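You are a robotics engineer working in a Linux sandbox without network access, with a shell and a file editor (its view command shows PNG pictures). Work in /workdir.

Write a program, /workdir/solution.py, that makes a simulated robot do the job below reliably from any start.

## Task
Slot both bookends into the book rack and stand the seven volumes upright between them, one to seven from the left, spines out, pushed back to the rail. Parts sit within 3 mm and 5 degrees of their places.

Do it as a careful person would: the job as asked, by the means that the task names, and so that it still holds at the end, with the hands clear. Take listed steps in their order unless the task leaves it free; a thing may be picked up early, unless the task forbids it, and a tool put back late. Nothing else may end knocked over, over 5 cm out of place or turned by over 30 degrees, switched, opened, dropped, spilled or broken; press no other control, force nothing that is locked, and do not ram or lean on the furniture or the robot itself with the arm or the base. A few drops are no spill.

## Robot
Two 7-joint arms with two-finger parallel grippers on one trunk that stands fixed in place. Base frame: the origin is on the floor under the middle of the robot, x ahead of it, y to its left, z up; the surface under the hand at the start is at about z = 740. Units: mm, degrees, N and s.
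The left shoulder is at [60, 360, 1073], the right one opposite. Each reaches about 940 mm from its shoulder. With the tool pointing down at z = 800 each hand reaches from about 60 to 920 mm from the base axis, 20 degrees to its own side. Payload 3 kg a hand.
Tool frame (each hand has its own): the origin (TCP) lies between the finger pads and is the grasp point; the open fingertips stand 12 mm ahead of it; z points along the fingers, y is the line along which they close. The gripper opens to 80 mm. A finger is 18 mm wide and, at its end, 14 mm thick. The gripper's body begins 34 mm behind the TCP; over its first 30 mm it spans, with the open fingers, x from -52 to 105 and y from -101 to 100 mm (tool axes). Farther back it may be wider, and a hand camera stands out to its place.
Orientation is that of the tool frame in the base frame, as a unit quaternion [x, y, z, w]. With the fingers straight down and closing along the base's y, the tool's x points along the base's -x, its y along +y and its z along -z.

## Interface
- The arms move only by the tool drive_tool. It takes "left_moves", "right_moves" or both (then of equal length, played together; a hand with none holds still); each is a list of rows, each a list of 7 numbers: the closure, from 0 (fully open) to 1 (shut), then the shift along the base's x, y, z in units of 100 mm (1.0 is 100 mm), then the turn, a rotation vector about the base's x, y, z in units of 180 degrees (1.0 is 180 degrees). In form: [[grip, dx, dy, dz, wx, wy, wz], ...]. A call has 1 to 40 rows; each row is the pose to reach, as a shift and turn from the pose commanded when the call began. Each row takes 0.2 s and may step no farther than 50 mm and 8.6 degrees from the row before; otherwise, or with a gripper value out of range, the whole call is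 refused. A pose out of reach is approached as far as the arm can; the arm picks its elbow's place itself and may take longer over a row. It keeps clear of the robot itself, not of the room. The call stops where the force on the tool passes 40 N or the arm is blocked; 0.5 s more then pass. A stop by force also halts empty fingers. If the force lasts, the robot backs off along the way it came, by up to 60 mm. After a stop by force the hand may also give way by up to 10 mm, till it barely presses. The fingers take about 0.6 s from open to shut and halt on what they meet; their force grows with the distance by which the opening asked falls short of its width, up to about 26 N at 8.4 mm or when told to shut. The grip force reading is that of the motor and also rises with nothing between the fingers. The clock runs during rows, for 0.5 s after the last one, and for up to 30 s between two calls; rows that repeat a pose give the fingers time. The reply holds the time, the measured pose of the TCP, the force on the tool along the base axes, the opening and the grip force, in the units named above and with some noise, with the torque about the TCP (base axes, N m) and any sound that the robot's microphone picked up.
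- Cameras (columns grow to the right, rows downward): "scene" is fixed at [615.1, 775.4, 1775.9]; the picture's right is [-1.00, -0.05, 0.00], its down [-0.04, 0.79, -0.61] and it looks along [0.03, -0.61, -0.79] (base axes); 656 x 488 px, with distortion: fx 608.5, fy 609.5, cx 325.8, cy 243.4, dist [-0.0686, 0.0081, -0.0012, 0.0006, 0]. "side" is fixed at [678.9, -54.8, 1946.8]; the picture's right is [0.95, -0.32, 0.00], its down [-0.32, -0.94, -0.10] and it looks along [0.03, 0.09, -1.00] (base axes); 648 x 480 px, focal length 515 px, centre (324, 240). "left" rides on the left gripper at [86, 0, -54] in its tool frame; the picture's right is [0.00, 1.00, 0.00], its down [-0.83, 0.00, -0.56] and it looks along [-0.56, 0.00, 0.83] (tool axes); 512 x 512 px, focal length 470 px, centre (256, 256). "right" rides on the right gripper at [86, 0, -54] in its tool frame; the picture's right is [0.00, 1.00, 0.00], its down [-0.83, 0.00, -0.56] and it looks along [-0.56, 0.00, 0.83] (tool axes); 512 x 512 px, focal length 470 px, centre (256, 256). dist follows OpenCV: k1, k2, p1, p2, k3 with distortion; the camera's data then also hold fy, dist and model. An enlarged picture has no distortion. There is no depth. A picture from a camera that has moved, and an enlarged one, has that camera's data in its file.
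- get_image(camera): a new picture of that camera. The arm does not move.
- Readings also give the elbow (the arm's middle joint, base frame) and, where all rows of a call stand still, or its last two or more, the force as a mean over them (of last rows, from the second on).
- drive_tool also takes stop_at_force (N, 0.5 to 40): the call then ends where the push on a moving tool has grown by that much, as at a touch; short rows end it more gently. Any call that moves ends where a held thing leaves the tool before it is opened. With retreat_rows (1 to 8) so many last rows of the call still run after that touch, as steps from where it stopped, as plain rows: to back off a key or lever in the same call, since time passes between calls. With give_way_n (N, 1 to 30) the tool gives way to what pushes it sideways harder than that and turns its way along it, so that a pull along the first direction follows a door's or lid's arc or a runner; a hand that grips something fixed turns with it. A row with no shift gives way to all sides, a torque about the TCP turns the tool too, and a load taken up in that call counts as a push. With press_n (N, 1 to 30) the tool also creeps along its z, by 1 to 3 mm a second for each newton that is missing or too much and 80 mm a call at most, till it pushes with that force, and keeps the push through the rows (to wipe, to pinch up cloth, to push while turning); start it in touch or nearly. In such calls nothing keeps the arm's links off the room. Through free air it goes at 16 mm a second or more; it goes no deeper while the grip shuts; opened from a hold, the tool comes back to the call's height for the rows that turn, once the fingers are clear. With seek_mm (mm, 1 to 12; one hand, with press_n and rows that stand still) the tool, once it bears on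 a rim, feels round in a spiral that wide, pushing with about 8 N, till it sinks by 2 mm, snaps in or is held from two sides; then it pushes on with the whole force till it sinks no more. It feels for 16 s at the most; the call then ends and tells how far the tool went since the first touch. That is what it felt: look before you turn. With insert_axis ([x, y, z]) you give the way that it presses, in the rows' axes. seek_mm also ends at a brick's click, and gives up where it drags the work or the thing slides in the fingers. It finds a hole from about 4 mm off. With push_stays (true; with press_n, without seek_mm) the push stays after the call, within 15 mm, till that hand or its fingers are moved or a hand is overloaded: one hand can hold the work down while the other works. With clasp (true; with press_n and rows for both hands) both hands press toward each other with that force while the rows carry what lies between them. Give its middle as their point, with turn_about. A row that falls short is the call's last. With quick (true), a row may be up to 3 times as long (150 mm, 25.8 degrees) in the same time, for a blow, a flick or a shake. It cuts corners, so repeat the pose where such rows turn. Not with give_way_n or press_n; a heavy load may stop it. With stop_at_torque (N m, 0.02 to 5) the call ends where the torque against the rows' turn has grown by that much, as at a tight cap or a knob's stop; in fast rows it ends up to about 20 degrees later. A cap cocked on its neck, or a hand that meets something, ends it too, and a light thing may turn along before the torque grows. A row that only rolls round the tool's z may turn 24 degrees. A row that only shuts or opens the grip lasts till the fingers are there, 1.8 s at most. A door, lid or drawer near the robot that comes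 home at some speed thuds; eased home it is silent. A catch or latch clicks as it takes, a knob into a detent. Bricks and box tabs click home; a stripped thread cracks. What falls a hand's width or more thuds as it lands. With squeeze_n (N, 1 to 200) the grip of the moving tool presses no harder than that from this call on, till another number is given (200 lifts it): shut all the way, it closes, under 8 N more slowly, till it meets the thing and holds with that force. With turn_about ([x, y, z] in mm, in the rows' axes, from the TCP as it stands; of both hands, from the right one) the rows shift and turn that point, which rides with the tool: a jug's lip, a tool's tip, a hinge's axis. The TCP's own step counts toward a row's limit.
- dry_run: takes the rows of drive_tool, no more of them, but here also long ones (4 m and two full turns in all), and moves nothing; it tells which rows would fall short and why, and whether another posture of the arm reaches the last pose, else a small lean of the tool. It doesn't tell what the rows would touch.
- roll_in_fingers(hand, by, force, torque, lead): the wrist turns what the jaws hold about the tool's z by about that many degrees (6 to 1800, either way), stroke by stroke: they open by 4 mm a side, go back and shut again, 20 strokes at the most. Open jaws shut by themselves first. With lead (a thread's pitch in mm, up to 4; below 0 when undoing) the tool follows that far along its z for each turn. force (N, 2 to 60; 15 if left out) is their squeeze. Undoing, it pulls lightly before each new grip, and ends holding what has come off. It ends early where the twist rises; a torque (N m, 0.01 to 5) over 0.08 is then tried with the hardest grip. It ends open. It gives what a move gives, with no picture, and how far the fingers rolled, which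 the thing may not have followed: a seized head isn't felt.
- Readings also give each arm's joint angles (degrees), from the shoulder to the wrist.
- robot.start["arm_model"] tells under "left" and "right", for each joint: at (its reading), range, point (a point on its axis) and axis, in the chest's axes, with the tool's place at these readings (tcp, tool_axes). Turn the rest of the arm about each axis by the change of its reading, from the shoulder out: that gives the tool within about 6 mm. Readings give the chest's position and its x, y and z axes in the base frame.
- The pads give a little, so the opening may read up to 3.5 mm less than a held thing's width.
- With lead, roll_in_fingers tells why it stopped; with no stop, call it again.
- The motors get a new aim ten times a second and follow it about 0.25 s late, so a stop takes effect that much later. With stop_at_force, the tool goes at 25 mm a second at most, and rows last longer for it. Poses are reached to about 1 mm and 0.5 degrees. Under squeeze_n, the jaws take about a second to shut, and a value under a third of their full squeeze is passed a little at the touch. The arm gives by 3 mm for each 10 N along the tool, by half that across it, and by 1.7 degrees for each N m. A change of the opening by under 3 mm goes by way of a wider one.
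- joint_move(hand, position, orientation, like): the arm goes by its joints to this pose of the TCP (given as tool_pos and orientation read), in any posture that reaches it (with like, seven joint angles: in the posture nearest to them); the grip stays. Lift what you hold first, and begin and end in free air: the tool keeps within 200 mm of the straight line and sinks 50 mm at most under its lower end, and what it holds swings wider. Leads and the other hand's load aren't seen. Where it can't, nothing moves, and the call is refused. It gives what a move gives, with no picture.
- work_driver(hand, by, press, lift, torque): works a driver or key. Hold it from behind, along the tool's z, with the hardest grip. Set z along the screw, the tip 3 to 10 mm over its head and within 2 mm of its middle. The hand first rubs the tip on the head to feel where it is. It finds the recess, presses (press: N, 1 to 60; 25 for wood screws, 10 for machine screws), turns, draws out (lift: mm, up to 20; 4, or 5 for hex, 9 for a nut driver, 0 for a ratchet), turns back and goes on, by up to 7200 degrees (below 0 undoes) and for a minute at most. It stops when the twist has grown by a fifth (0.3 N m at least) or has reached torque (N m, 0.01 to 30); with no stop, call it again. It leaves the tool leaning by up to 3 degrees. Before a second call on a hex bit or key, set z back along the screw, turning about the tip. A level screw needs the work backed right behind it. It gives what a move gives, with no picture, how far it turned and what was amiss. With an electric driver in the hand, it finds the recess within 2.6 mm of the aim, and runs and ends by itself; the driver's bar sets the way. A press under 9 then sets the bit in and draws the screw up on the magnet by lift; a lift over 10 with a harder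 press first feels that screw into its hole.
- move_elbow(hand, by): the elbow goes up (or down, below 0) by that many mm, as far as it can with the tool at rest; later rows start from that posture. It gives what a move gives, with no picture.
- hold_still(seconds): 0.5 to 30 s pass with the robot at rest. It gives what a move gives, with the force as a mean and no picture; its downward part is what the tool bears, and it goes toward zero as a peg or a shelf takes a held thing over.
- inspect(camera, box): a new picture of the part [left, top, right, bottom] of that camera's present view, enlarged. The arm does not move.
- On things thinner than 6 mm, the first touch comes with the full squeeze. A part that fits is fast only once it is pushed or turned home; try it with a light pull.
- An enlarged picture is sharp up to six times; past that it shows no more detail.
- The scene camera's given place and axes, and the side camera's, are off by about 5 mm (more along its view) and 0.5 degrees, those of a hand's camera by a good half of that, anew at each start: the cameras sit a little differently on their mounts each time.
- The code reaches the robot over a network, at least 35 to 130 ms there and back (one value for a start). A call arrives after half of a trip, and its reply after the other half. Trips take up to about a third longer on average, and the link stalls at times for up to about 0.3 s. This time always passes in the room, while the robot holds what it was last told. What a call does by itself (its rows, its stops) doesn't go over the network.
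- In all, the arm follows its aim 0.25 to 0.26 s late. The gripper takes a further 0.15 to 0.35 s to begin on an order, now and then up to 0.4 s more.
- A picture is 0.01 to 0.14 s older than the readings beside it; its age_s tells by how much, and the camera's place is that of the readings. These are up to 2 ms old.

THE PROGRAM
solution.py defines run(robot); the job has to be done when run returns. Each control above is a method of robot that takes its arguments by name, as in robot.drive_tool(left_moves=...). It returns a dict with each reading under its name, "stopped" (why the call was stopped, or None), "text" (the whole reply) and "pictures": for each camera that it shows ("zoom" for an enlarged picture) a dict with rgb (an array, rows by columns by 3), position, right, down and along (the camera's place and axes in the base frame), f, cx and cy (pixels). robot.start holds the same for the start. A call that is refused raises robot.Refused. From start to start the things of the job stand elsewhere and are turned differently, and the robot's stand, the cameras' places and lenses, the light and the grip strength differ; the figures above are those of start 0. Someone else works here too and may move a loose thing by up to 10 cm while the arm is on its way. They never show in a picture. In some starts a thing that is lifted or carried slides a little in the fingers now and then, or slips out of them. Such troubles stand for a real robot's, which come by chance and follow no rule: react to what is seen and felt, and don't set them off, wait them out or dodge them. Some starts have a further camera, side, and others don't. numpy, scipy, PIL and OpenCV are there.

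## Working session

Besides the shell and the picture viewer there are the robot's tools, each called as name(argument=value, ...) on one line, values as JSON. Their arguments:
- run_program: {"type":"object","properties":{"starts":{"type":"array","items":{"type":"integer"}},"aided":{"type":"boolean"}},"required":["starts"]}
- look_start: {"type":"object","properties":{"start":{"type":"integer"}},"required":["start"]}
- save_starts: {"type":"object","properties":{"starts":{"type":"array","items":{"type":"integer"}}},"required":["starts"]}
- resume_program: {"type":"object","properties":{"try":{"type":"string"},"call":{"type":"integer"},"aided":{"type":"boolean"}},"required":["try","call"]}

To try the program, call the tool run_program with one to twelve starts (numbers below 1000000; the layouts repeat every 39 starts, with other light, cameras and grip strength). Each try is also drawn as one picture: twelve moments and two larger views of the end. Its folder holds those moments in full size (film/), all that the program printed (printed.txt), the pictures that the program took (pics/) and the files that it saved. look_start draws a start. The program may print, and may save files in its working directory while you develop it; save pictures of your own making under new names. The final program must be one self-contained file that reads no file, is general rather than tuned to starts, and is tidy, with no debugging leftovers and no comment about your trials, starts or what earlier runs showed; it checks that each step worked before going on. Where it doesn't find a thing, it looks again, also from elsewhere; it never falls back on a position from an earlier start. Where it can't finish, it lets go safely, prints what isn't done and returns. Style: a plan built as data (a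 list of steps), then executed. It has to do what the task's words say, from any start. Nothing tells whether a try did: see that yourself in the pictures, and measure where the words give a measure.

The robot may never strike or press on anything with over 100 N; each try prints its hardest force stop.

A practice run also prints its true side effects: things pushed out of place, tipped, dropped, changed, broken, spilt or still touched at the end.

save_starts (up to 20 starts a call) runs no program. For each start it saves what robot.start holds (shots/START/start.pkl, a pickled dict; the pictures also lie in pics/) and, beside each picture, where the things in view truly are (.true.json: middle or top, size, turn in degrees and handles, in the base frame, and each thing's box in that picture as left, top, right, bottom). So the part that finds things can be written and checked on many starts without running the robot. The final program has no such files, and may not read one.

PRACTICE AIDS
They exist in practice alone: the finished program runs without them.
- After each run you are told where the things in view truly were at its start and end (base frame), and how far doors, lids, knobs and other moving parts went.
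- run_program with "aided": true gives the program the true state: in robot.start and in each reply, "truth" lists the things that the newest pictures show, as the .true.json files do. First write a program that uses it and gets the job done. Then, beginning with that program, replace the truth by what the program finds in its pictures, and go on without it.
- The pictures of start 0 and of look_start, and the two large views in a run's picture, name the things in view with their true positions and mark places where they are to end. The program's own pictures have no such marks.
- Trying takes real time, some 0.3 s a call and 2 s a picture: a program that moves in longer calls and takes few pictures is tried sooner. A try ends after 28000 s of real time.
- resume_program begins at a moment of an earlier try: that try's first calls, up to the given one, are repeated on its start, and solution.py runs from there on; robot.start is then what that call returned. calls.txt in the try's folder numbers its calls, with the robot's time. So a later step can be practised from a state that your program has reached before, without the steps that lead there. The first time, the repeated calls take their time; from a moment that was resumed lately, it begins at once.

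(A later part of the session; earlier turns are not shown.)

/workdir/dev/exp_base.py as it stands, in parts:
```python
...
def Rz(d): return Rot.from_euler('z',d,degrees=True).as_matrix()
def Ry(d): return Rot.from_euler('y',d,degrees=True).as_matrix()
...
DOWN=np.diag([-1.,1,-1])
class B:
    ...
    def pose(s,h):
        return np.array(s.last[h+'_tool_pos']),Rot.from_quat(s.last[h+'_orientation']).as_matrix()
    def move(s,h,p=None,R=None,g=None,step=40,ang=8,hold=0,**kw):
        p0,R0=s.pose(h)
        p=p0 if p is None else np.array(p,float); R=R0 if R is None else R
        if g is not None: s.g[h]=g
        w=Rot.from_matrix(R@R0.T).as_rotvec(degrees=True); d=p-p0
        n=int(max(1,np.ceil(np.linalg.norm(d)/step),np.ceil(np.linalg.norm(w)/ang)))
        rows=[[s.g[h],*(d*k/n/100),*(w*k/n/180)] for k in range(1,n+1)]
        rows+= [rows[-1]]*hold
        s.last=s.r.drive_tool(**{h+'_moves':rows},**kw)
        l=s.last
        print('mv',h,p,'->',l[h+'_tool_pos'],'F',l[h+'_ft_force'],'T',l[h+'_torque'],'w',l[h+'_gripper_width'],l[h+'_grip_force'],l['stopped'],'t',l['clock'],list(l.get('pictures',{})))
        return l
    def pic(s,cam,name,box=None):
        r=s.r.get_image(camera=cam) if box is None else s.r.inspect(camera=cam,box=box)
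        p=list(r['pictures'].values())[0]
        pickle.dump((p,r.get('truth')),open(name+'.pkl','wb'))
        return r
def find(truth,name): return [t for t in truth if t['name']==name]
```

View /workdir/pics/a.png

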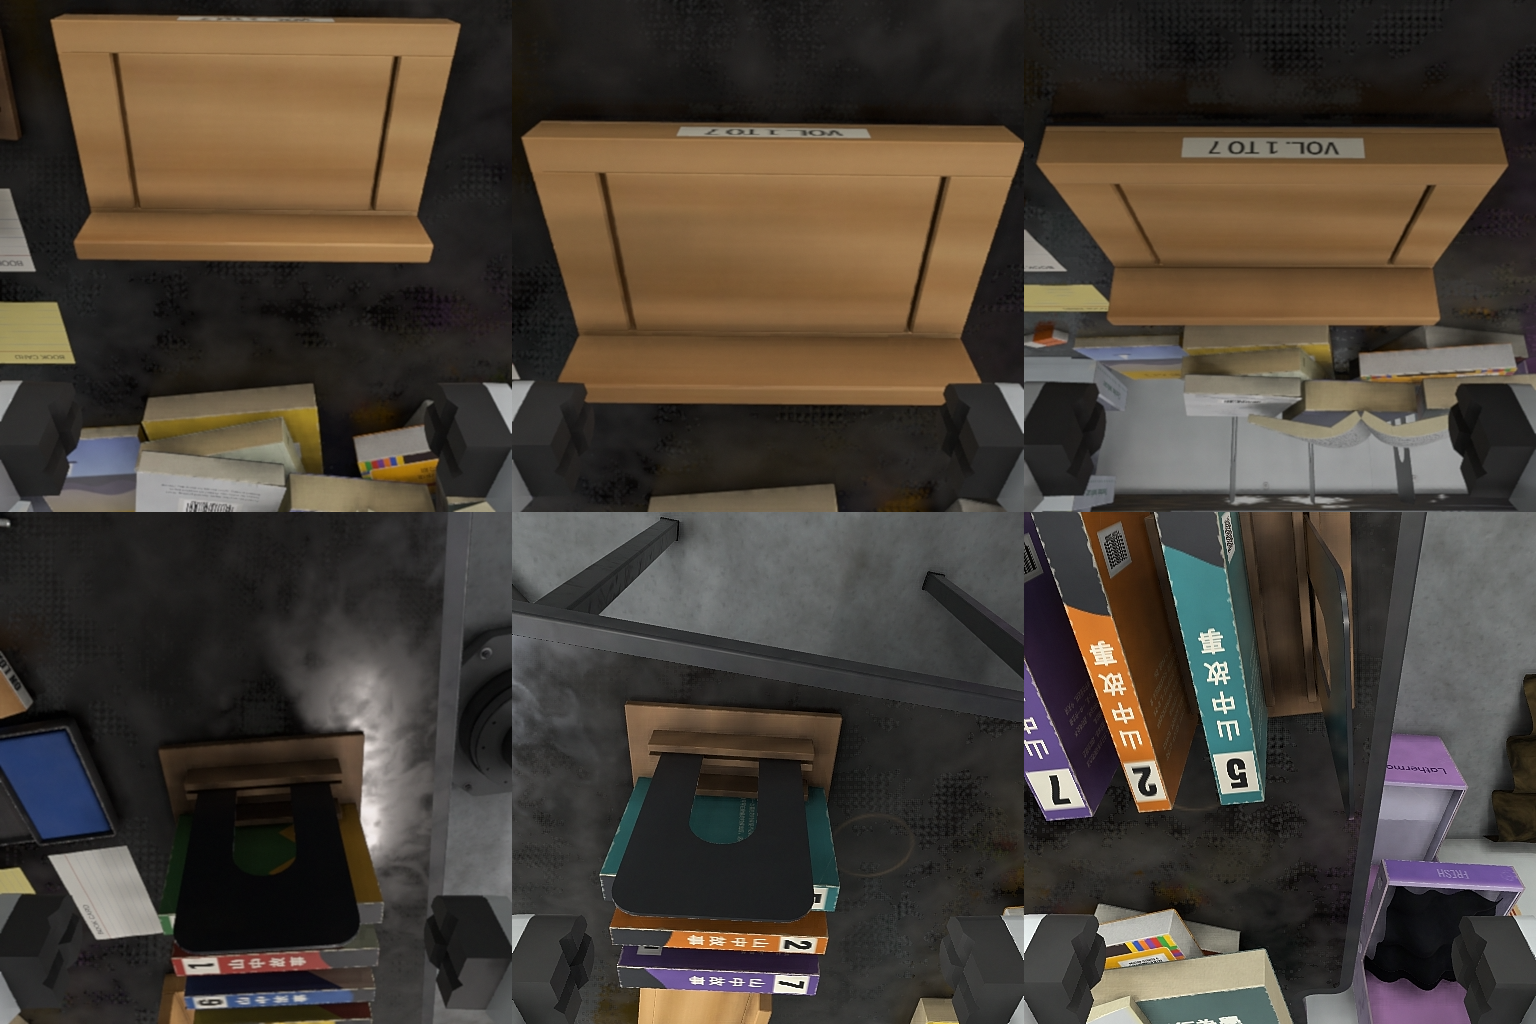

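View /workdir/runs/004_start32/film.png

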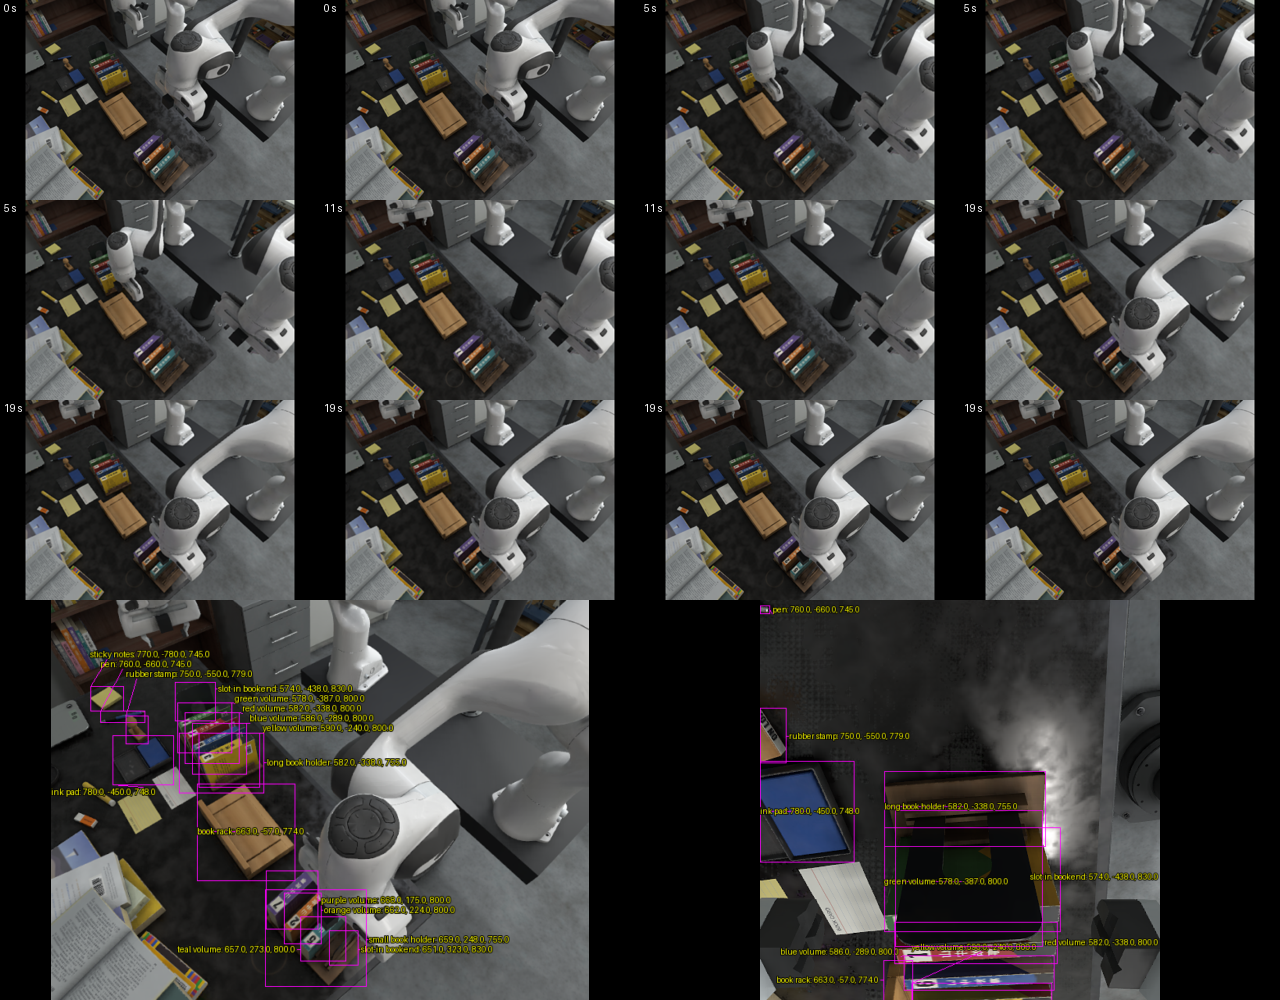

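```bash
cd /workdir; cat > dev/cam.py <<'E'
import numpy as np, cv2, pickle
def proj(p,P):
    P=np.asarray(P,float); d=P-np.asarray(p['position'])
    z=d@np.asarray(p['along']); x=d@np.asarray(p['right'])/z; y=d@np.asarray(p['down'])/z
    if 'dist' in p:
        k1,k2,p1,p2,k3=p['dist']; r=x*x+y*y; s=1+k1*r+k2*r*r+k3*r**3
        x,y=x*s+2*p1*x*y+p2*(r+2*x*x), y*s+p1*(r+2*y*y)+2*p2*x*y
    return np.stack([p['cx']+p['f']*x,p['cy']+p.get('fy',p['f'])*y],-1)
def ray(p,u,v):
    d=np.asarray(p['along'])+np.asarray(p['right'])*(u-p['cx'])/p['f']+np.asarray(p['down'])*(v-p['cy'])/p.get('fy',p['f'])
    return np.asarray(p['position']),d/np.linalg.norm(d)
def tri(obs):
    A=np.zeros((3,3));b=np.zeros(3)
    for p,u,v in obs:
        o,d=ray(p,u,v); M=np.eye(3)-np.outer(d,d); A+=M;b+=M@o
    return np.linalg.solve(A,b)
def ortho(p,o,ex,ey,xr,yr,s=3):
    xs=np.arange(xr[0],xr[1],1/s); ys=np.arange(yr[0],yr[1],1/s)
    X,Y=np.meshgrid(xs,ys)
    uv=proj(p,np.asarray(o)+X[...,None]*np.asarray(ex)+Y[...,None]*np.asarray(ey)).astype(np.float32)-0.5
    return cv2.remap(p['rgb'],uv[...,0],uv[...,1],cv2.INTER_CUBIC)
E
python3 - <<'E'
import sys; sys.path.insert(0,'dev')
from cam import *
from PIL import Image
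np.set_printoptions(precision=1,suppress=True)
P={n:pickle.load(open(f'runs/004_start32/{n}.pkl','rb'))[0] for n in 'abdefg'}
a,b,d=P['a'],P['b'],P['d']
print('front corner',tri([(a,52,20),(b,523-512,138),(d,1037-1024,164)]))
print('front corner',tri([(a,461,24),(b,1023-512,142),(d,1508-1024,164)]))
print('slot front',tri([(a,115,53),(b,603-512,173),(d,1119-1024,185)]))
print('slot back',tri([(a,137,208),(b,633-512,330),(d,1157-1024,262)]))
print('slot front',tri([(a,398,57),(b,946-512,177),(d,1431-1024,185)]))
print('slot back',tri([(a,374,209),(b,910-512,331),(d,1393-1024,262)]))
print('rail top front',tri([(a,75,242),(d,1109-1024,318)]))
print('rail top front',tri([(a,433,245),(d,1440-1024,318)]))
print('rail foot',tri([(a,90,212),(b,579-512,336),(d,1114-1024,267)]))
ims=[ortho(p,[663,-57,768],[0,1,0],[1,0,0],(-130,130),(-80,100),3) for p in (a,b)]
Image.fromarray(np.hstack(ims)).save('pics/a.png')
E
```

```text
front corner [ 594.  -170.4  766.2]
front corner [596.4  56.7 765.3]
slot front [ 611.  -137.3  766.9]
slot back [ 713.7 -141.2  763.1]
slot front [613.4  24.5 765.9]
slot back [714.2  25.7 763.5]
rail top front [ 716.3 -171.1  803.9]
rail top front [718.   55.2 804.2]
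rail foot [ 715.4 -172.8  766.3]
```

View /workdir/pics/a.png

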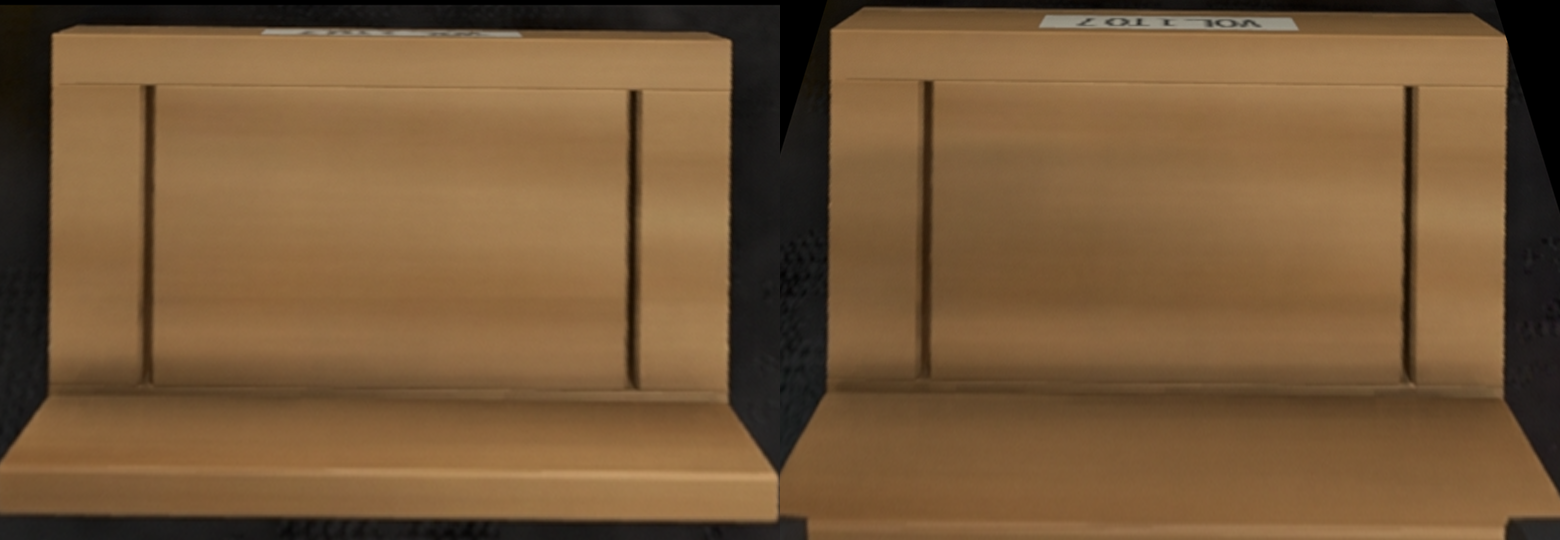

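```bash
cd /workdir; cat dev/exp_base.py > solution.py; cat >> solution.py <<'E'
def run(robot):
    b=B(robot); T=robot.start['truth']
    def still(h):
        r=robot.hold_still(seconds=2); b.last=r; print('   still',r[h+'_tool_pos'],r[h+'_ft_force'],r[h+'_torque'],r[h+'_gripper_width'],r[h+'_grip_force'])
    rk=np.array(find(T,'book rack')[0]['centre'])
    b.move('left',[500,400,1100])
    h='right'
    # probe deck and rail with shut fingers
    b.move(h,[rk[0],rk[1],860],DOWN,g=1,hold=3); still(h)
    b.move(h,[rk[0],rk[1],790],hold=2)
    b.move(h,[rk[0],rk[1],760],step=2,stop_at_force=3); print(b.last['text'][:300]); still(h)
    b.move(h,[rk[0],rk[1],860])
    b.move(h,[rk[0],rk[1]-150,860]); b.move(h,[rk[0]+100,rk[1]-150,860]);b.move(h,[rk[0]+100,rk[1]-150,765],hold=2)
    b.move(h,[rk[0]+100,rk[1]-150,740],step=2,stop_at_force=3); still(h)
    b.move(h,[rk[0]+100,rk[1]-150,900])
    R=Rz(90)@DOWN
    b.move(h,[rk[0]+60,rk[1],860],R,g=0.5,hold=2)
    b.move(h,[rk[0]+60,rk[1],792],R,step=20,hold=2)
    b.move(h,g=1,hold=5); still(h)
    b.move(h,[rk[0]+60,rk[1],830],R,step=4,hold=2); still(h)
    b.pic('scene','s1')
    b.move(h,[rk[0]-30,rk[1],830],Rz(150)@DOWN,step=8,ang=4,hold=2); still(h)
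    b.move(h,[rk[0]-30,rk[1],790],step=3,stop_at_force=12); still(h)
    b.move(h,g=0.5,hold=4)
    b.move(h,[rk[0]-30,rk[1],1000])
    # bookend
    e=[t for t in find(T,'slot-in bookend') if t['centre'][1]<0][0]
    R=Rz(e['yaw']+90)@DOWN; c=np.array(e['centre'])
    b.move(h,[c[0],c[1],1000],R,g=0.6,hold=2); still(h)
    b.move(h,[c[0],c[1],895],R,step=20,hold=2)
    b.move(h,g=1,hold=5); still(h)
    b.move(h,[c[0],c[1],960],R,step=5,hold=2); still(h)
    b.pic(h,'e1')
    b.move(h,[c[0],c[1],893],R,step=4,stop_at_force=6); still(h)
    b.move(h,g=0.4,hold=4)
    b.move(h,[c[0],c[1],1000],R)
    # book
    e=find(T,'yellow volume')[0]; c=np.array(e['centre'])
    b.move(h,[c[0],c[1],1000],R,g=0.4,hold=2); still(h)
    b.move(h,[c[0],c[1],835],R,step=20,hold=2)
    b.move(h,g=1,hold=5); still(h)
    b.move(h,[c[0],c[1],1000],R,step=10,hold=2); still(h)
    b.pic(h,'k1')
    b.move(h,[c[0]+50,c[1],1050],Ry(-45)@R,step=10,ang=4,hold=2); still(h); print(b.last['right_joint angles'])
    b.move(h,[c[0]+150,c[1],1100],Ry(-90)@R,step=10,ang=4,hold=2); still(h); print(b.last['right_joint angles'])
    b.pic(h,'k2'); r=b.pic('scene','s2'); print(find(r['truth'],'yellow volume'))
E
```

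```text
(no output)
```

run_program(starts=[32], aided=true)

```text
start 32: the program ran to its end; ended at 118 s after 52 calls; force stops 2, the hardest at 40 N; side effects: set volume is still touched; picture: runs/005_start32/film.png
truly, at the start (base frame, mm): book rack middle [663.0, -57.0, 774.0], turned -90.0 degrees; slot-in bookend middle [651.0, 323.0, 830.0], turned -84.0 degrees; teal volume middle [657.0, 273.0, 800.0], turned -84.0 degrees; orange volume middle [662.0, 224.0, 800.0], turned -84.0 degrees; purple volume middle [668.0, 175.0, 800.0], turned -84.0 degrees; yellow volume middle [590.0, -240.0, 800.0], turned -95.0 degrees; blue volume middle [586.0, -289.0, 800.0], turned -95.0 degrees; red volume middle [582.0, -338.0, 800.0], turned -95.0 degrees; green volume middle [578.0, -387.0, 800.0], turned -95.0 degrees; slot-in bookend middle [574.0, -438.0, 830.0], turned -95.0 degrees; small book holder middle [659.0, 248.0, 755.0], turned -84.0 degrees; long book holder middle [582.0, -338.0, 755.0], turned -95.0 degrees; book card middle [750.0, -305.0, 740.0]
truly, at the end (base frame, mm): book rack middle [589.0, -28.0, 774.0], turned -87.0 degrees; slot-in bookend middle [651.0, 323.0, 830.0], turned -84.0 degrees; teal volume middle [657.0, 273.0, 800.0], turned -84.0 degrees; orange volume middle [662.0, 224.0, 800.0], turned -84.0 degrees; purple volume middle [668.0, 175.0, 800.0], turned -84.0 degrees; yellow volume middle [780.0, -239.0, 1094.0], turned -90.0 degrees; blue volume middle [586.0, -289.0, 800.0], turned -95.0 degrees; red volume middle [582.0, -338.0, 800.0], turned -95.0 degrees; green volume middle [578.0, -387.0, 800.0], turned -95.0 degrees; slot-in bookend middle [575.0, -436.0, 830.0],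 turned -95.0 degrees; book card middle [750.0, -305.0, 740.0]; book card middle [860.0, -295.0, 740.0]; long book holder middle [582.0, -338.0, 755.0], turned -95.0 degrees; ink pad middle [780.0, -450.0, 748.0], turned -90.0 degrees; small book holder middle [659.0, 248.0, 755.0], turned -84.0 degrees; highlighter middle [930.0, -410.0, 749.0], turned -70.0 degrees
truly, parts that move: bookkeeping textbook cover turns from 0 (shut) to 175 (open) degrees: -0 at the start, -0 to -0 on the way, -0 at the end; psychology book cover turns from 0 (shut) to 175 (open) degrees: -0 at the start, -0 to -0 on the way, -0 at the end
, 894.7] F [-0.3, 0.3, 0.7] T [0.07, 0.01, 0.05] w 1.5 42.8 None t 67.7 []
   still [573.1, -435.8, 894.7] [0.4, 1.2, 0.3] [0.03, -0.01, 0.02] 1.5 42.9
mv right [ 574. -438.  960.] -> [574.1, -438.8, 960.5] F [-0.5, 0.4, -2.2] T [-0.02, -0.02, 0.0] w 1.5 43.1 None t 74.1 []
   still [574.1, -438.8, 960.4] [0.1, 0.7, -2.1] [0.0, -0.01, 0.0] 1.5 43.1
mv right [ 574. -438.  893.] -> [574.2, -438.0, 917.3] F [-1.5, 0.4, -2.2] T [0.02, 0.02, 0.0] w 1.5 43.3 stopped in row 12 (right hand): the force on the tool changed by as much as was asked; the commanded pose now lies on the row's line, as far along as the tool got t 79.9 []
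   still [574.3, -438.0, 917.7] [0.5, 0.5, -1.5] [0.01, -0.01, 0.0] 1.5 43.1
mv right [ 574.3 -438.   917.7] -> [574.5, -438.1, 917.3] F [0.1, 0.0, -0.2] T [-0.01, 0.0, 0.02] w 48.3 0.0 None t 84.9 []
mv right [ 574. -438. 1000.] -> [574.6, -438.3, 1000.5] F [0.3, -0.2, -1.1] T [0.01, 0.02, -0.01] w 48.3 0.0 None t 86.1 []
mv right [ 590. -240. 1000.] -> [590.1, -239.3, 1001.2] F [0.2, 0.2, -0.1] T [0.02, 0.01, 0.0] w 48.3 0.0 None t 88.1 []
   still [590.0, -239.5, 1001.2] [1.3, 0.6, -0.1] [-0.02, 0.03, -0.01] 48.3 0.0
mv right [ 590. -240.  835.] -> [590.2, -240.8, 846.9] F [-0.8, 1.1, 0.5] T [-0.05, -0.02, -0.03] w 48.4 0.1 stopped in row 10 (right hand): the force on the tool passed its limit at 40 N (the readings are from after the stop); the commanded pose is now the measured one t 93.3 []
mv right [ 590.2 -240.8  846.9] -> [590.2, -241.0, 847.0] F [0.7, -0.1, 1.0] T [0.0, 0.01, 0.02] w 26.0 42.6 None t 95.5 []
   still [590.2, -240.9, 847.0] [-0.1, -0.6, 0.4] [0.05, 0.04, -0.03] 26.0 43.1
mv right [ 590. -240. 1000.] -> [589.5, -240.0, 999.9] F [0.9, -0.1, -3.5] T [-0.02, -0.02, -0.02] w 26.0 43.1 None t 102.3 []
   still [589.5, -240.1, 999.8] [0.4, 0.4, -3.1] [-0.01, -0.02, 0.01] 26.0 43.4
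mv right [ 640. -240. 1050.] -> [640.5, -239.9, 1050.2] F [0.0, -0.9, -2.8] T [-0.02, 0.08, 0.01] w 26.0 43.1 None t 108.4 []
   still [640.4, -239.9, 1050.2] [-0.4, 0.6, -3.6] [0.01, 0.07, 0.0] 26.0 42.6
[-19.8, 0.7, 24.7, 133.4, -71.2, 3.7, 79.4]
mv right [ 740. -240. 1100.] -> [733.4, -239.6, 1097.5] F [-0.7, 0.3, -3.7] T [0.02, 0.14, 0.0] w 26.0 42.9 None t 114.8 []
   still [733.2, -239.6, 1097.4] [-0.1, 0.0, -2.2] [-0.01, 0.13, 0.02] 26.0 43.1
[-66.2, 55.5, 86.6, 124.5, -163.8, 53.4, 118.9]
[{'name': 'yellow volume', 'centre': [780.0, -240.0, 1094.0], 'size': [26.0, 105.0, 150.0], 'yaw': -90.0, 'tilt': 6, 'foot_top_z': [1015.0, 1173.0]}]
```

```bash
cd /workdir; head -c 6500 runs/005_start32/printed.txt | grep -v "^left\|^right_" | cut -c1-330;  python3 - <<'E'
import pickle,numpy as np,cv2
from PIL import Image
ims=[cv2.resize(pickle.load(open(f'/workdir/runs/005_start32/{n}.pkl','rb'))[0]['rgb'],(w,512)) for n,w in [('s1',688),('e1',512),('s2',688),('k2',512)]]
Image.fromarray(np.vstack([np.hstack(ims[:2]),np.hstack(ims[2:])])).save('/workdir/pics/a.png')
E
```

```text
mv left [ 500.  400. 1100.] -> [499.2, 399.9, 1100.0] F [0.9, 0.2, 0.3] T [-0.02, 0.01, 0.0] w 79.9 0.0 None t 1.9 []
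mv right [663. -57. 860.] -> [663.6, -56.5, 862.0] F [-0.5, 0.3, -0.7] T [-0.01, 0.02, 0.0] w 0.1 32.9 None t 5.1 []
   still [663.5, -56.5, 862.0] [-0.4, 0.4, 0.0] [0.02, -0.05, -0.02] 0.1 33.8
mv right [663. -57. 790.] -> [664.1, -58.1, 820.4] F [1.0, 1.1, 0.4] T [-0.08, 0.05, 0.0] w 0.1 0.0 stopped in row 3 (right hand): the force on the tool passed its limit at 40 N (the readings are from after the stop); the commanded pose is now the measured one t 8.8 []
mv right [663. -57. 760.] -> [663.9, -58.2, 820.4] F [0.1, -0.5, 0.8] T [0.0, 0.01, -0.04] w 0.0 0.0 stopped in row 2 (right hand): the force on the tool changed by as much as was asked; the commanded pose now lies on the row's line, as far along as the tool got t 9.8 []
clock: 9.8
   still [663.9, -58.0, 820.4] [0.3, -0.3, -0.3] [-0.05, 0.02, 0.02] 0.0 0.1
mv right [663. -57. 860.] -> [664.6, -55.6, 859.5] F [0.4, 0.4, -0.1] T [0.02, 0.02, 0.01] w 0.0 0.0 None t 13.2 []
mv right [ 663. -207.  860.] -> [660.9, -209.8, 859.7] F [0.2, 0.3, 0.7] T [-0.07, -0.01, 0.01] w 0.0 0.2 None t 14.6 []
mv right [ 763. -207.  860.] -> [762.7, -205.7, 858.6] F [0.1, -0.8, 0.2] T [-0.01, 0.01, -0.02] w 0.0 0.0 None t 15.9 []
mv right [ 763. -207.  765.] -> [762.0, -207.7, 766.9] F [-0.6, 0.1, 0.0] T [-0.03, 0.01, 0.03] w 0.0 0.0 None t 17.5 []
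mv right [ 763. -207.  740.] -> [763.4, -207.2, 752.5] F [0.4, 0.0, 1.1] T [0.01, 0.01, 0.02] w 0.0 0.1 stopped in row 10 (right hand): the force on the tool changed by as much as was asked; the commanded pose now lies on the row's line, as far along as the tool got t 20.1 []
   still [763.4, -207.2, 752.5] [0.6, 0.3, -0.5] [0.02, -0.01, -0.02] 0.0 0.0
mv right [ 763. -207.  900.] -> [763.3, -205.6, 898.7] F [-0.2, 0.5, 0.2] T [0.01, 0.0, 0.02] w 0.0 0.0 None t 24.3 []
mv right [723. -57. 860.] -> [723.7, -57.6, 861.5] F [0.7, -0.1, -0.9] T [-0.02, 0.02, -0.01] w 39.9 0.1 None t 27.7 []
mv right [723. -57. 792.] -> [722.8, -57.4, 791.4] F [0.3, -0.3, 0.2] T [0.05, -0.01, 0.01] w 39.9 0.0 None t 29.5 []
mv right [722.8 -57.4 791.4] -> [722.8, -57.5, 791.5] F [0.0, 0.3, -0.6] T [0.0, -0.03, 0.04] w 0.0 33.1 None t 31.9 []
   still [722.8, -57.5, 791.5] [0.0, -1.0, -1.0] [0.0, 0.0, 0.02] 0.0 33.0
mv right [723. -57. 830.] -> [723.1, -56.5, 829.9] F [-0.2, -0.7, 0.3] T [-0.02, -0.01, -0.02] w 0.0 33.2 None t 37.5 []
   still [723.0, -56.5, 829.8] [0.8, -0.3, -0.8] [0.07, 0.02, 0.02] 0.0 33.1
mv right [633. -57. 830.] -> [632.5, -57.5, 830.3] F [0.6, 0.2, 0.1] T [0.0, -0.01, -0.01] w 0.0 33.0 None t 44.5 []
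   still [632.5, -57.5, 830.2] [0.8, -0.5, -0.2] [0.0, -0.02, -0.04] 0.0 33.0
mv right [633. -57. 790.] -> [633.2, -57.6, 820.4] F [-1.4, 0.8, 1.0] T [-0.01, 0.03, -0.02] w 0.0 33.8 stopped in row 7 (right hand): the force on the tool changed by as much as was asked; the commanded pose now lies on the row's line, as far along as the tool got t 49.0 []
   still [632.4, -56.6, 820.5] [0.6, 0.9, 0.5] [0.01, -0.01, -0.01] 0.0 32.9
mv right [632.4 -56.6 820.5] -> [632.8, -56.4, 820.6] F [-1.5, -0.9, 1.8] T [0.08, 0.01, 0.07] w 39.9 0.0 None t 53.8 []
mv right [ 633.  -57. 1000.] -> [633.2, -58.1, 997.6] F [-0.3, 0.1, 0.1] T [-0.02, 0.04, 0.02] w 39.9 0.0 None t 55.4 []
mv right [ 574. -438. 1000.] -> [574.8, -439.2, 1002.1] F [0.1, 0.2, 0.3] T [-0.01, -0.03, 0.03] w 32.2 0.1 None t 60.5 []
   still [574.8, -439.1, 1002.1] [0.4, 0.5, 0.1] [-0.04, 0.0, 0.02] 32.2 0.1
mv right [ 574. -438.  895.] -> [573.1, -435.9, 894.6] F [0.7, 0.1, -0.4] T [-0.03, 0.01, -0.03] w 32.2 0.1 None t 65.3 []
mv right [ 573.1 -435.9  894.6] -> [573.1, -435.8, 894.7] F [-0.3, 0.3, 0.7] T [0.07, 0.01, 0.05] w 1.5 42.8 None t 67.7 []
   still [573.1, -435.8, 894.7] [0.4, 1.2, 0.3] [0.03, -0.01, 0.02] 1.5 42.9
mv right [ 574. -438.  960.] -> [574.1, -438.8, 960.5] F [-0.5, 0.4, -2.2] T [-0.02, -0.02, 0.0] w 1.5 43.1 None t 74.1 []
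   still [574.1, -438.8, 960.4] [0.1, 0.7, -2.1] [0.0, -0.01, 0.0] 1.5 43.1
mv right [ 574. -438.  893.] -> [574.2, -438.0, 917.3] F [-1.5, 0.4, -2.2] T [0.02, 0.02, 0.0] w 1.5 43.3 stopped in row 12 (right hand): the force on the tool changed by as much as was asked; the commanded pose now lies on the row's line, as far along as the tool got t 79.9 []
   still [574.3, -438.0, 917.7] [0.5, 0.5, -1.5] [0.01, -0.01, 0.0] 1.5 43.1
mv right [ 574.3 -438.   917.7] -> [574.5, -438.1, 917.3] F [0.1, 0.0, -0.2] T [-0.01, 0.0, 0.02] w 48.3 0.0 None t 84.9 []
mv right [ 574. -438. 1000.] -> [574.6, -438.3, 1000.5] F [0.3, -0.2, -1.1] T [0.01, 0.02, -0.01] w 48.3 0.0 None t 86.1 []
mv right [ 590. -240. 1000.] -> [590.1, -239.3, 1001.2] F [0.2, 0.2, -0.1] T [0.02, 0.01, 0.0] w 48.3 0.0 None t 88.1 []
   still [590.0, -239.5, 1001.2] [1.3, 0.6, -0.1] [-0.02, 0.03, -0.01] 48.3 0.0
mv right [ 590. -240.  835.] -> [590.2, -240.8, 846.9] F [-0.8, 1.1, 0.5] T [-0.05, -0.02, -0.03] w 48.4 0.1 stopped in row 10 (right hand): the force on the tool passed its limit at 40 N (the readings are from after the stop); the commanded pose is now the measured one t 93.3 []
mv right [ 590.2 -240.8  846.9] -> [590.2, -241.0, 847.0] F [0.7, -0.1, 1.0] T [0.0, 0.01, 0.02] w 26.0 42.6 None t 95.5 []
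   still [590.2, -240.9, 847.0] [-0.1, -0.6, 0.4] [0.05, 0.04, -0.03] 26.0 43.1
mv right [ 590. -240. 1000.] -> [589.5, -240.0, 999.9] F [0.9, -0.1, -3.5] T [-0.02, -0.02, -0.02] w 26.0 43.1 None t 102.3 []
   still [589.5, -240.1, 999.8] [0.4, 0.4, -3.1] [-0.01, -0.02, 0.01] 26.0 43.4
mv right [ 640. -240. 1050.] -> [640.5, -239.9, 1050.2] F [0.0, -0.9, -2.8] T [-0.02, 0.08, 0.01] w 26.0 43.1 None t 108.4 []
   still [640.4, -239.9, 1050.2] [-0.4, 0.6, -3.6] [0.01, 0.07, 0.0] 26.0 42.6
[-19.8, 0.7, 24.7, 133.4, -71.2, 3.7, 79.4]
mv right [ 740. -240. 1100.] -> [733.4, -239.6, 1097.5] F [-0.7, 0.3, -3.7] T [0.02, 0.14, 0.0] w 26.0 42.9 None t 114.8 []
   still [733.2, -239.6, 1097.4] [-0.1, 0.0, -2.2] [-0.01, 0.13, 0.02] 26.0 43.1
[-66.2, 55.5, 86.6, 124.5, -163.8, 53.4, 118.9]
[{'name': 'yellow volume', 'centre': [780.0, -240.0, 1094.0], 'size': [26.0, 105.0, 150.0], 'yaw': -90.0, 'tilt': 6, 'foot_top_z': [1015.0, 1173.0]}]
```

View /workdir/pics/a.png

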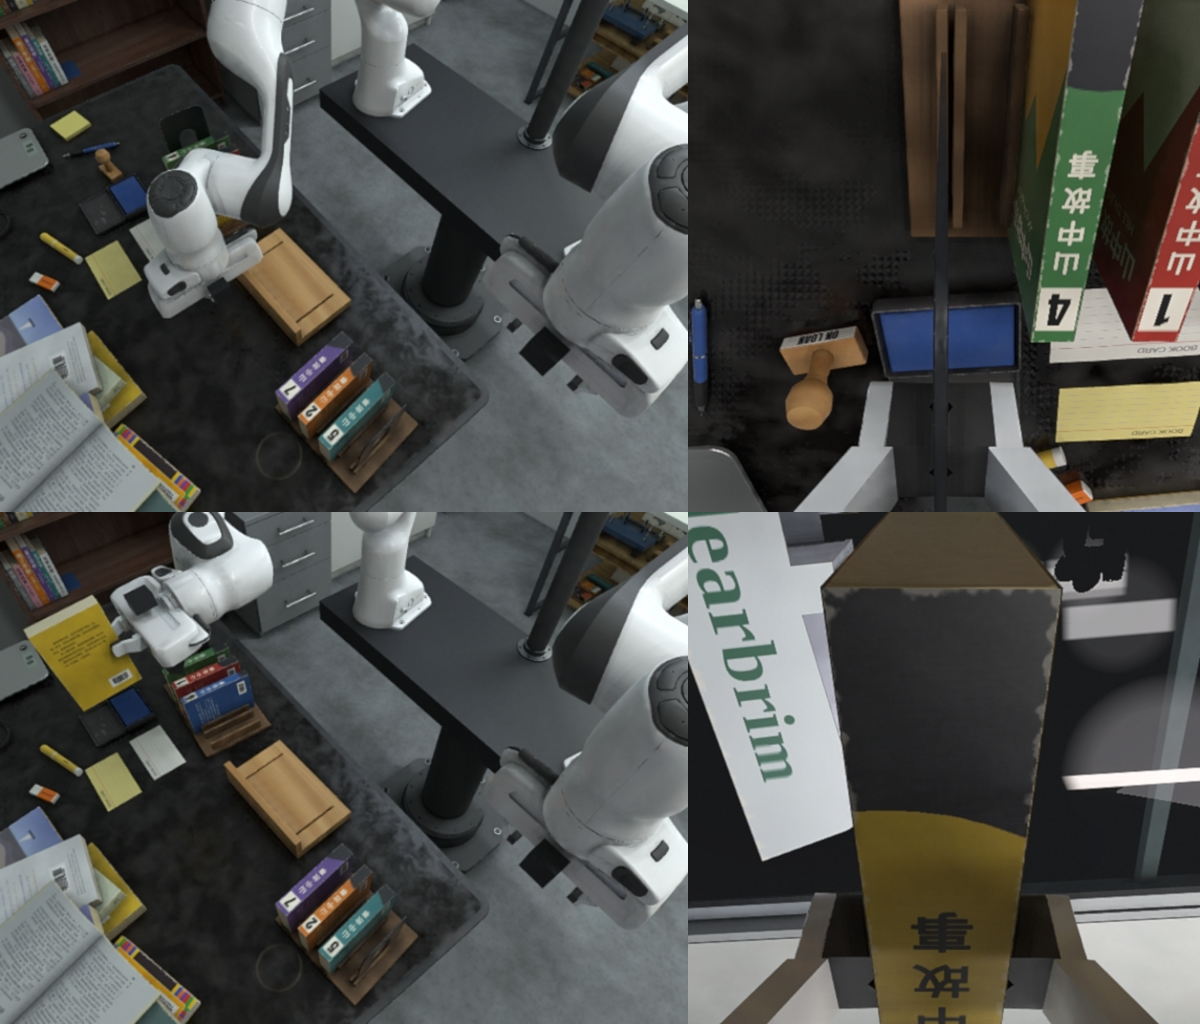

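```bash
cd /workdir
python3 - <<'E'
s=open('/workdir/dev/exp_base.py').read()
s=s.replace("s.n=0\n","s.n=0\n        s.cmd={h:s.pose(h) for h in s.g}\n")
s=s.replace("p0,R0=s.pose(h)\n","p0,R0=s.cmd[h]\n")
s=s.replace("        l=s.last\n","        l=s.last\n        s.cmd[h]=s.pose(h) if l['stopped'] else (p,R)\n")
s=s.replace("l['stopped'],'t',l['clock'],list(l.get('pictures',{})))","(l['stopped'] or '')[:70],'t',l['clock'])")
s=s.replace("def find(","""    def still(s,h,t=2):
        r=s.r.hold_still(seconds=t); s.last=r; print('   still',r[h+'_tool_pos'],r[h+'_ft_force'],r[h+'_torque'],r[h+'_gripper_width'],r[h+'_grip_force'])
    def truth(s,name,cam='scene'):
        return find(s.r.get_image(camera=cam)['truth'],name)
def find(""")
open('/workdir/dev/exp_base.py','w').write(s)
E
cat dev/exp_base.py > solution.py; cat >> solution.py <<'E'
def run(robot):
    b=B(robot); T=robot.start['truth']
    rk=np.array(find(T,'book rack')[0]['centre'])
    b.move('left',[500,400,1100])
    h='right'
    b.move(h,[rk[0],rk[1],900],DOWN,g=1,hold=3)
    t=b.truth('book rack')[0]; print(t); rk=np.array(t['centre']); Q=Rz(t['yaw'])
    W=lambda x,y,z: rk*[1,1,0]+Q@[x,y,z]
    b.move(h,W(0,0,790),hold=2)
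    b.move(h,W(0,0,760),step=1,stop_at_force=2); b.still(h)
    b.move(h,W(0,0,860))
    R=Q@Rz(180)@DOWN
    b.move(h,W(0,62,860),R,g=0.5,hold=2)
    b.move(h,W(0,62,792),R,step=20,hold=2)
    b.move(h,g=1,hold=5); b.still(h)
    b.move(h,W(0,62,850),R,step=4,hold=2); b.still(h)
    print(b.truth('book rack'))
    b.move(h,W(0,62+90,850),Rz(-60)@R,step=8,ang=4,hold=2); b.still(h)
    print(b.truth('book rack'))
    b.move(h,W(0,62+90,790),step=3,stop_at_force=15); b.still(h)
    b.move(h,g=0.5,hold=4)
    b.move(h,W(0,62+90,1000))
    b.move(h,[600,-60,1050],Rz(-90)@DOWN,g=0.5)
    b.move('left',[560,200,1020],Rz(-90)@Ry(-56)@DOWN)
    b.pic('left','g1')
    b.move(h,[600,-60,1050],DOWN,g=0.5)
    b.pic('left','g2')
    b.move(h,[600,-60,1050],Rz(90)@DOWN,g=0.5)
    b.pic('left','g3')
    print(b.last['right_tool_pos'],b.last['right_orientation'])
E
```

```text
(no output)
```

run_program(starts=[32], aided=true)

```text
start 32: the program ran to its end; ended at 60 s after 28 calls; force stops 0; side effects: none; picture: runs/006_start32/film.png
truly, at the start (base frame, mm): book rack middle [663.0, -57.0, 774.0], turned -90.0 degrees; slot-in bookend middle [651.0, 323.0, 830.0], turned -84.0 degrees; teal volume middle [657.0, 273.0, 800.0], turned -84.0 degrees; orange volume middle [662.0, 224.0, 800.0], turned -84.0 degrees; purple volume middle [668.0, 175.0, 800.0], turned -84.0 degrees; yellow volume middle [590.0, -240.0, 800.0], turned -95.0 degrees; blue volume middle [586.0, -289.0, 800.0], turned -95.0 degrees; red volume middle [582.0, -338.0, 800.0], turned -95.0 degrees; green volume middle [578.0, -387.0, 800.0], turned -95.0 degrees; slot-in bookend middle [574.0, -438.0, 830.0], turned -95.0 degrees; small book holder middle [659.0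, 248.0, 755.0], turned -84.0 degrees; long book holder middle [582.0, -338.0, 755.0], turned -95.0 degrees; book card middle [750.0, -305.0, 740.0]
truly, at the end (base frame, mm): book rack middle [777.0, -9.0, 774.0], turned -148.0 degrees; slot-in bookend middle [651.0, 323.0, 830.0], turned -84.0 degrees; teal volume middle [657.0, 273.0, 800.0], turned -84.0 degrees; orange volume middle [662.0, 224.0, 800.0], turned -84.0 degrees; purple volume middle [668.0, 175.0, 800.0], turned -84.0 degrees; yellow volume middle [590.0, -240.0, 800.0], turned -95.0 degrees; blue volume middle [586.0, -289.0, 800.0], turned -95.0 degrees; red volume middle [582.0, -338.0, 800.0], turned -95.0 degrees; green volume middle [578.0, -387.0, 800.0], turned -95.0 degrees; slot-in bookend middle [574.0, -438.0, 830.0], turned -95.0 degrees; small book holder middle [659.0, 248.0, 755.0], turned -84.0 degrees; long book holder middle [582.0, -338.0, 755.0], turned -95.0 degrees; book card middle [750.0, -305.0, 740.0]; book card middle [860.0, -295.0, 740.0]
truly, parts that move: essay book cover turns from 0 (shut) to 175 (open) degrees: -0 at the start, -0 to -0 on the way, -0 at the end; psychology book cover turns from 0 (shut) to 175 (open) degrees: -0 at the start, -0 to -0 on the way, -0 at the end; bookkeeping textbook cover turns from 0 (shut) to 175 (open) degrees: -0 at the start, -0 to -0 on the way, -0 at the end
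 [663. -57. 790.] -> [665.3, -60.1, 788.8] F [-0.4, 0.4, 0.0] T [0.02, -0.05, -0.02] w 0.0 33.8  t 6.6
mv right [663. -57. 760.] -> [663.7, -57.5, 780.4] F [-0.7, 0.2, 0.2] T [0.02, 0.0, -0.01] w 0.0 33.3 stopped in row 11 (right hand): the force on the tool changed by as mu t 9.5
   still [663.8, -57.4, 780.5] [0.2, 0.2, -0.1] [0.01, 0.0, 0.0] 0.0 33.4
mv right [663. -57. 860.] -> [663.8, -56.2, 859.4] F [-0.5, -0.4, -1.1] T [0.0, 0.04, 0.02] w 0.0 33.2  t 13.1
mv right [725. -57. 860.] -> [724.5, -56.7, 860.4] F [0.5, 0.5, 0.2] T [-0.02, 0.04, -0.01] w 40.2 0.2  t 16.6
mv right [725. -57. 792.] -> [723.7, -56.7, 791.8] F [0.4, -1.0, -0.2] T [-0.04, -0.02, 0.01] w 40.2 0.1  t 18.4
mv right [725. -57. 792.] -> [723.5, -56.6, 791.8] F [-1.6, 0.3, 0.7] T [0.05, 0.01, -0.15] w 14.1 42.8  t 20.6
   still [723.5, -56.6, 791.8] [-1.4, 0.5, 0.9] [-0.1, 0.25, -0.16] 14.1 43.0
mv right [725. -57. 850.] -> [725.2, -56.8, 851.1] F [-0.6, 0.6, -13.6] T [-0.01, -0.68, -0.05] w 14.1 43.5  t 27.2
   still [725.1, -56.6, 850.9] [0.1, 0.7, -13.6] [0.03, -0.71, -0.01] 14.1 42.4
[{'name': 'book rack', 'centre': [665.0, -58.0, 832.0], 'size': [230.0, 136.0, 68.0], 'yaw': -90.0, 'tilt': 1, 'foot_top_z': [797.0, 868.0]}]
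mv right [815. -57. 850.] -> [809.7, -57.4, 848.8] F [0.5, -0.5, -13.4] T [-0.56, -0.39, -0.05] w 14.1 42.8  t 33.7
   still [809.7, -57.0, 849.4] [0.6, 0.2, -13.4] [-0.54, -0.36, -0.01] 14.1 43.3
[{'name': 'book rack', 'centre': [776.0, -6.0, 831.0], 'size': [230.0, 136.0, 68.0], 'yaw': -148.0, 'tilt': 0, 'foot_top_z': [796.0, 866.0]}]
mv right [815. -57. 790.] -> [808.7, -57.7, 811.6] F [-0.1, -0.2, -13.5] T [-0.58, -0.37, -0.04] w 14.1 43.2  t 40.1
   still [808.7, -57.8, 811.4] [0.9, -0.1, -13.5] [-0.57, -0.38, -0.03] 14.1 43.1
mv right [815. -57. 790.] -> [808.5, -58.5, 812.1] F [-0.5, 0.5, -0.4] T [-0.01, -0.02, 0.01] w 39.7 0.1  t 44.8
mv right [ 815.  -57. 1000.] -> [805.8, -58.0, 952.8] F [-0.1, 0.2, 1.5] T [0.03, 0.02, -0.01] w 39.7 0.2  t 46.5
mv right [ 600.  -60. 1050.] -> [591.6, -60.0, 1001.3] F [-0.5, 0.1, -0.4] T [0.01, -0.03, 0.0] w 39.7 0.1  t 50.5
mv left [ 560.  200. 1020.] -> [559.4, 199.9, 1020.1] F [-0.1, 0.9, 0.1] T [-0.01, -0.01, -0.02] w 79.9 0.0  t 53.9
mv right [ 600.  -60. 1050.] -> [592.8, -60.0, 1002.0] F [-0.9, 0.8, 0.1] T [-0.02, 0.04, -0.03] w 39.7 0.1  t 57.0
mv right [ 600.  -60. 1050.] -> [592.1, -60.6, 1002.4] F [0.6, -0.6, -0.4] T [0.01, 0.06, 0.0] w 39.7 0.1  t 60.2
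[592.1, -60.6, 1002.4] [0.722, -0.692, -0.002, -0.005]
```

```bash
cd /workdir
grep -n "" runs/006_start32/calls.txt | sed -n 14,20p; python3 - <<'E'
import pickle,numpy as np,cv2
from PIL import Image
ims=[pickle.load(open(f'/workdir/runs/006_start32/{n}.pkl','rb'))[0]['rgb'] for n in ['g1','g2','g3']]
Image.fromarray(np.hstack(ims)).save('/workdir/pics/a.png')
E
```

```text
14:14 29.9 s get_image
15:15 33.7 s drive_tool
16:16 36.3 s hold_still
17:17 36.4 s get_image
18:18 40.1 s drive_tool
19:19 42.8 s hold_still
20:20 44.8 s drive_tool
```

View /workdir/pics/a.png

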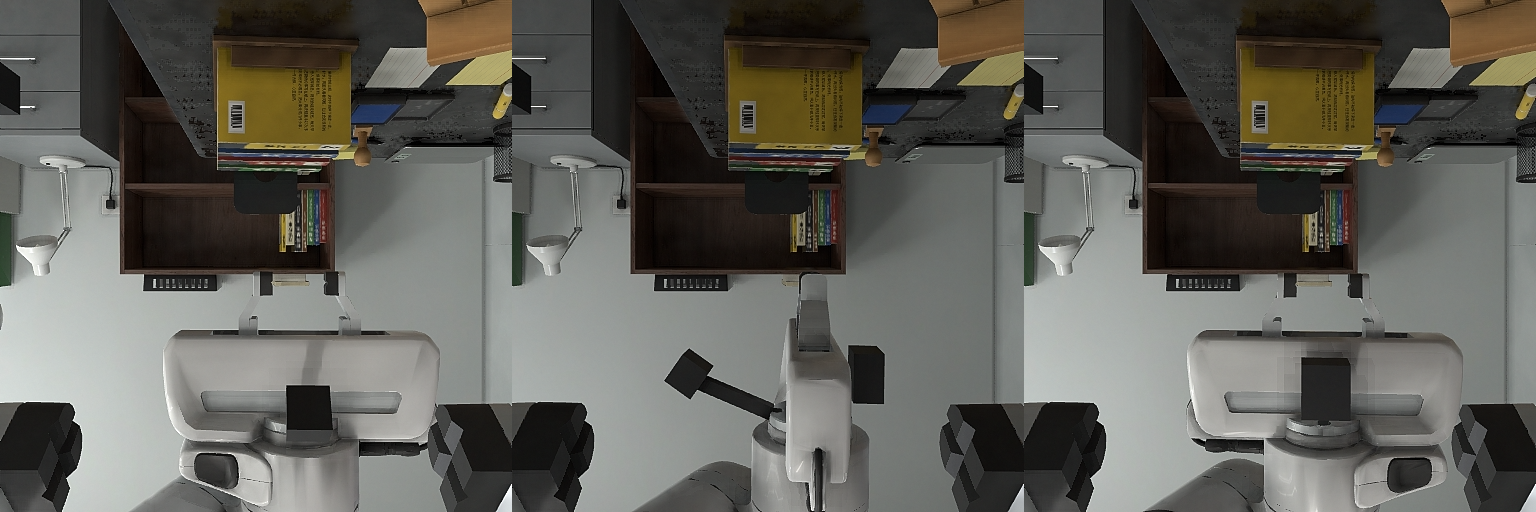

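```bash
cd /workdir; python3 - <<'E'
import sys; sys.path.insert(0,'dev')
from cam import *
from PIL import Image
P={n:pickle.load(open(f'runs/006_start32/{n}.pkl','rb'))[0] for n in ['g1','g2']}
ims=[]
for n,o in (('g1',[591.6,-60,1001.3]),('g2',[592.8,-60,1002])):
    im=ortho(P[n],o,[1,0,0],[0,0,-1],(-115,70) if n=='g2' else (-60,60),(-110,20),5).copy()
    x0=-115 if n=='g2' else -60
    for x in range(-110,70,10):
        if x>=x0: cv2.line(im,((x-x0)*5,0),((x-x0)*5,12 if x else 650),(255,0,0),1); cv2.putText(im,str(x),((x-x0)*5-8,26),0,0.35,(255,255,0),1)
    for y in range(-100,20,10):
        cv2.line(im,(0,(y+110)*5),(im.shape[1] if y%20==0 else 20,(y+110)*5),(0,255,0),1); cv2.putText(im,str(y),(2,(y+110)*5-2),0,0.4,(255,255,0),1)
    ims.append(im)
Image.fromarray(np.hstack(ims)).save('pics/a.png')
E
```

```text
(no output)
```

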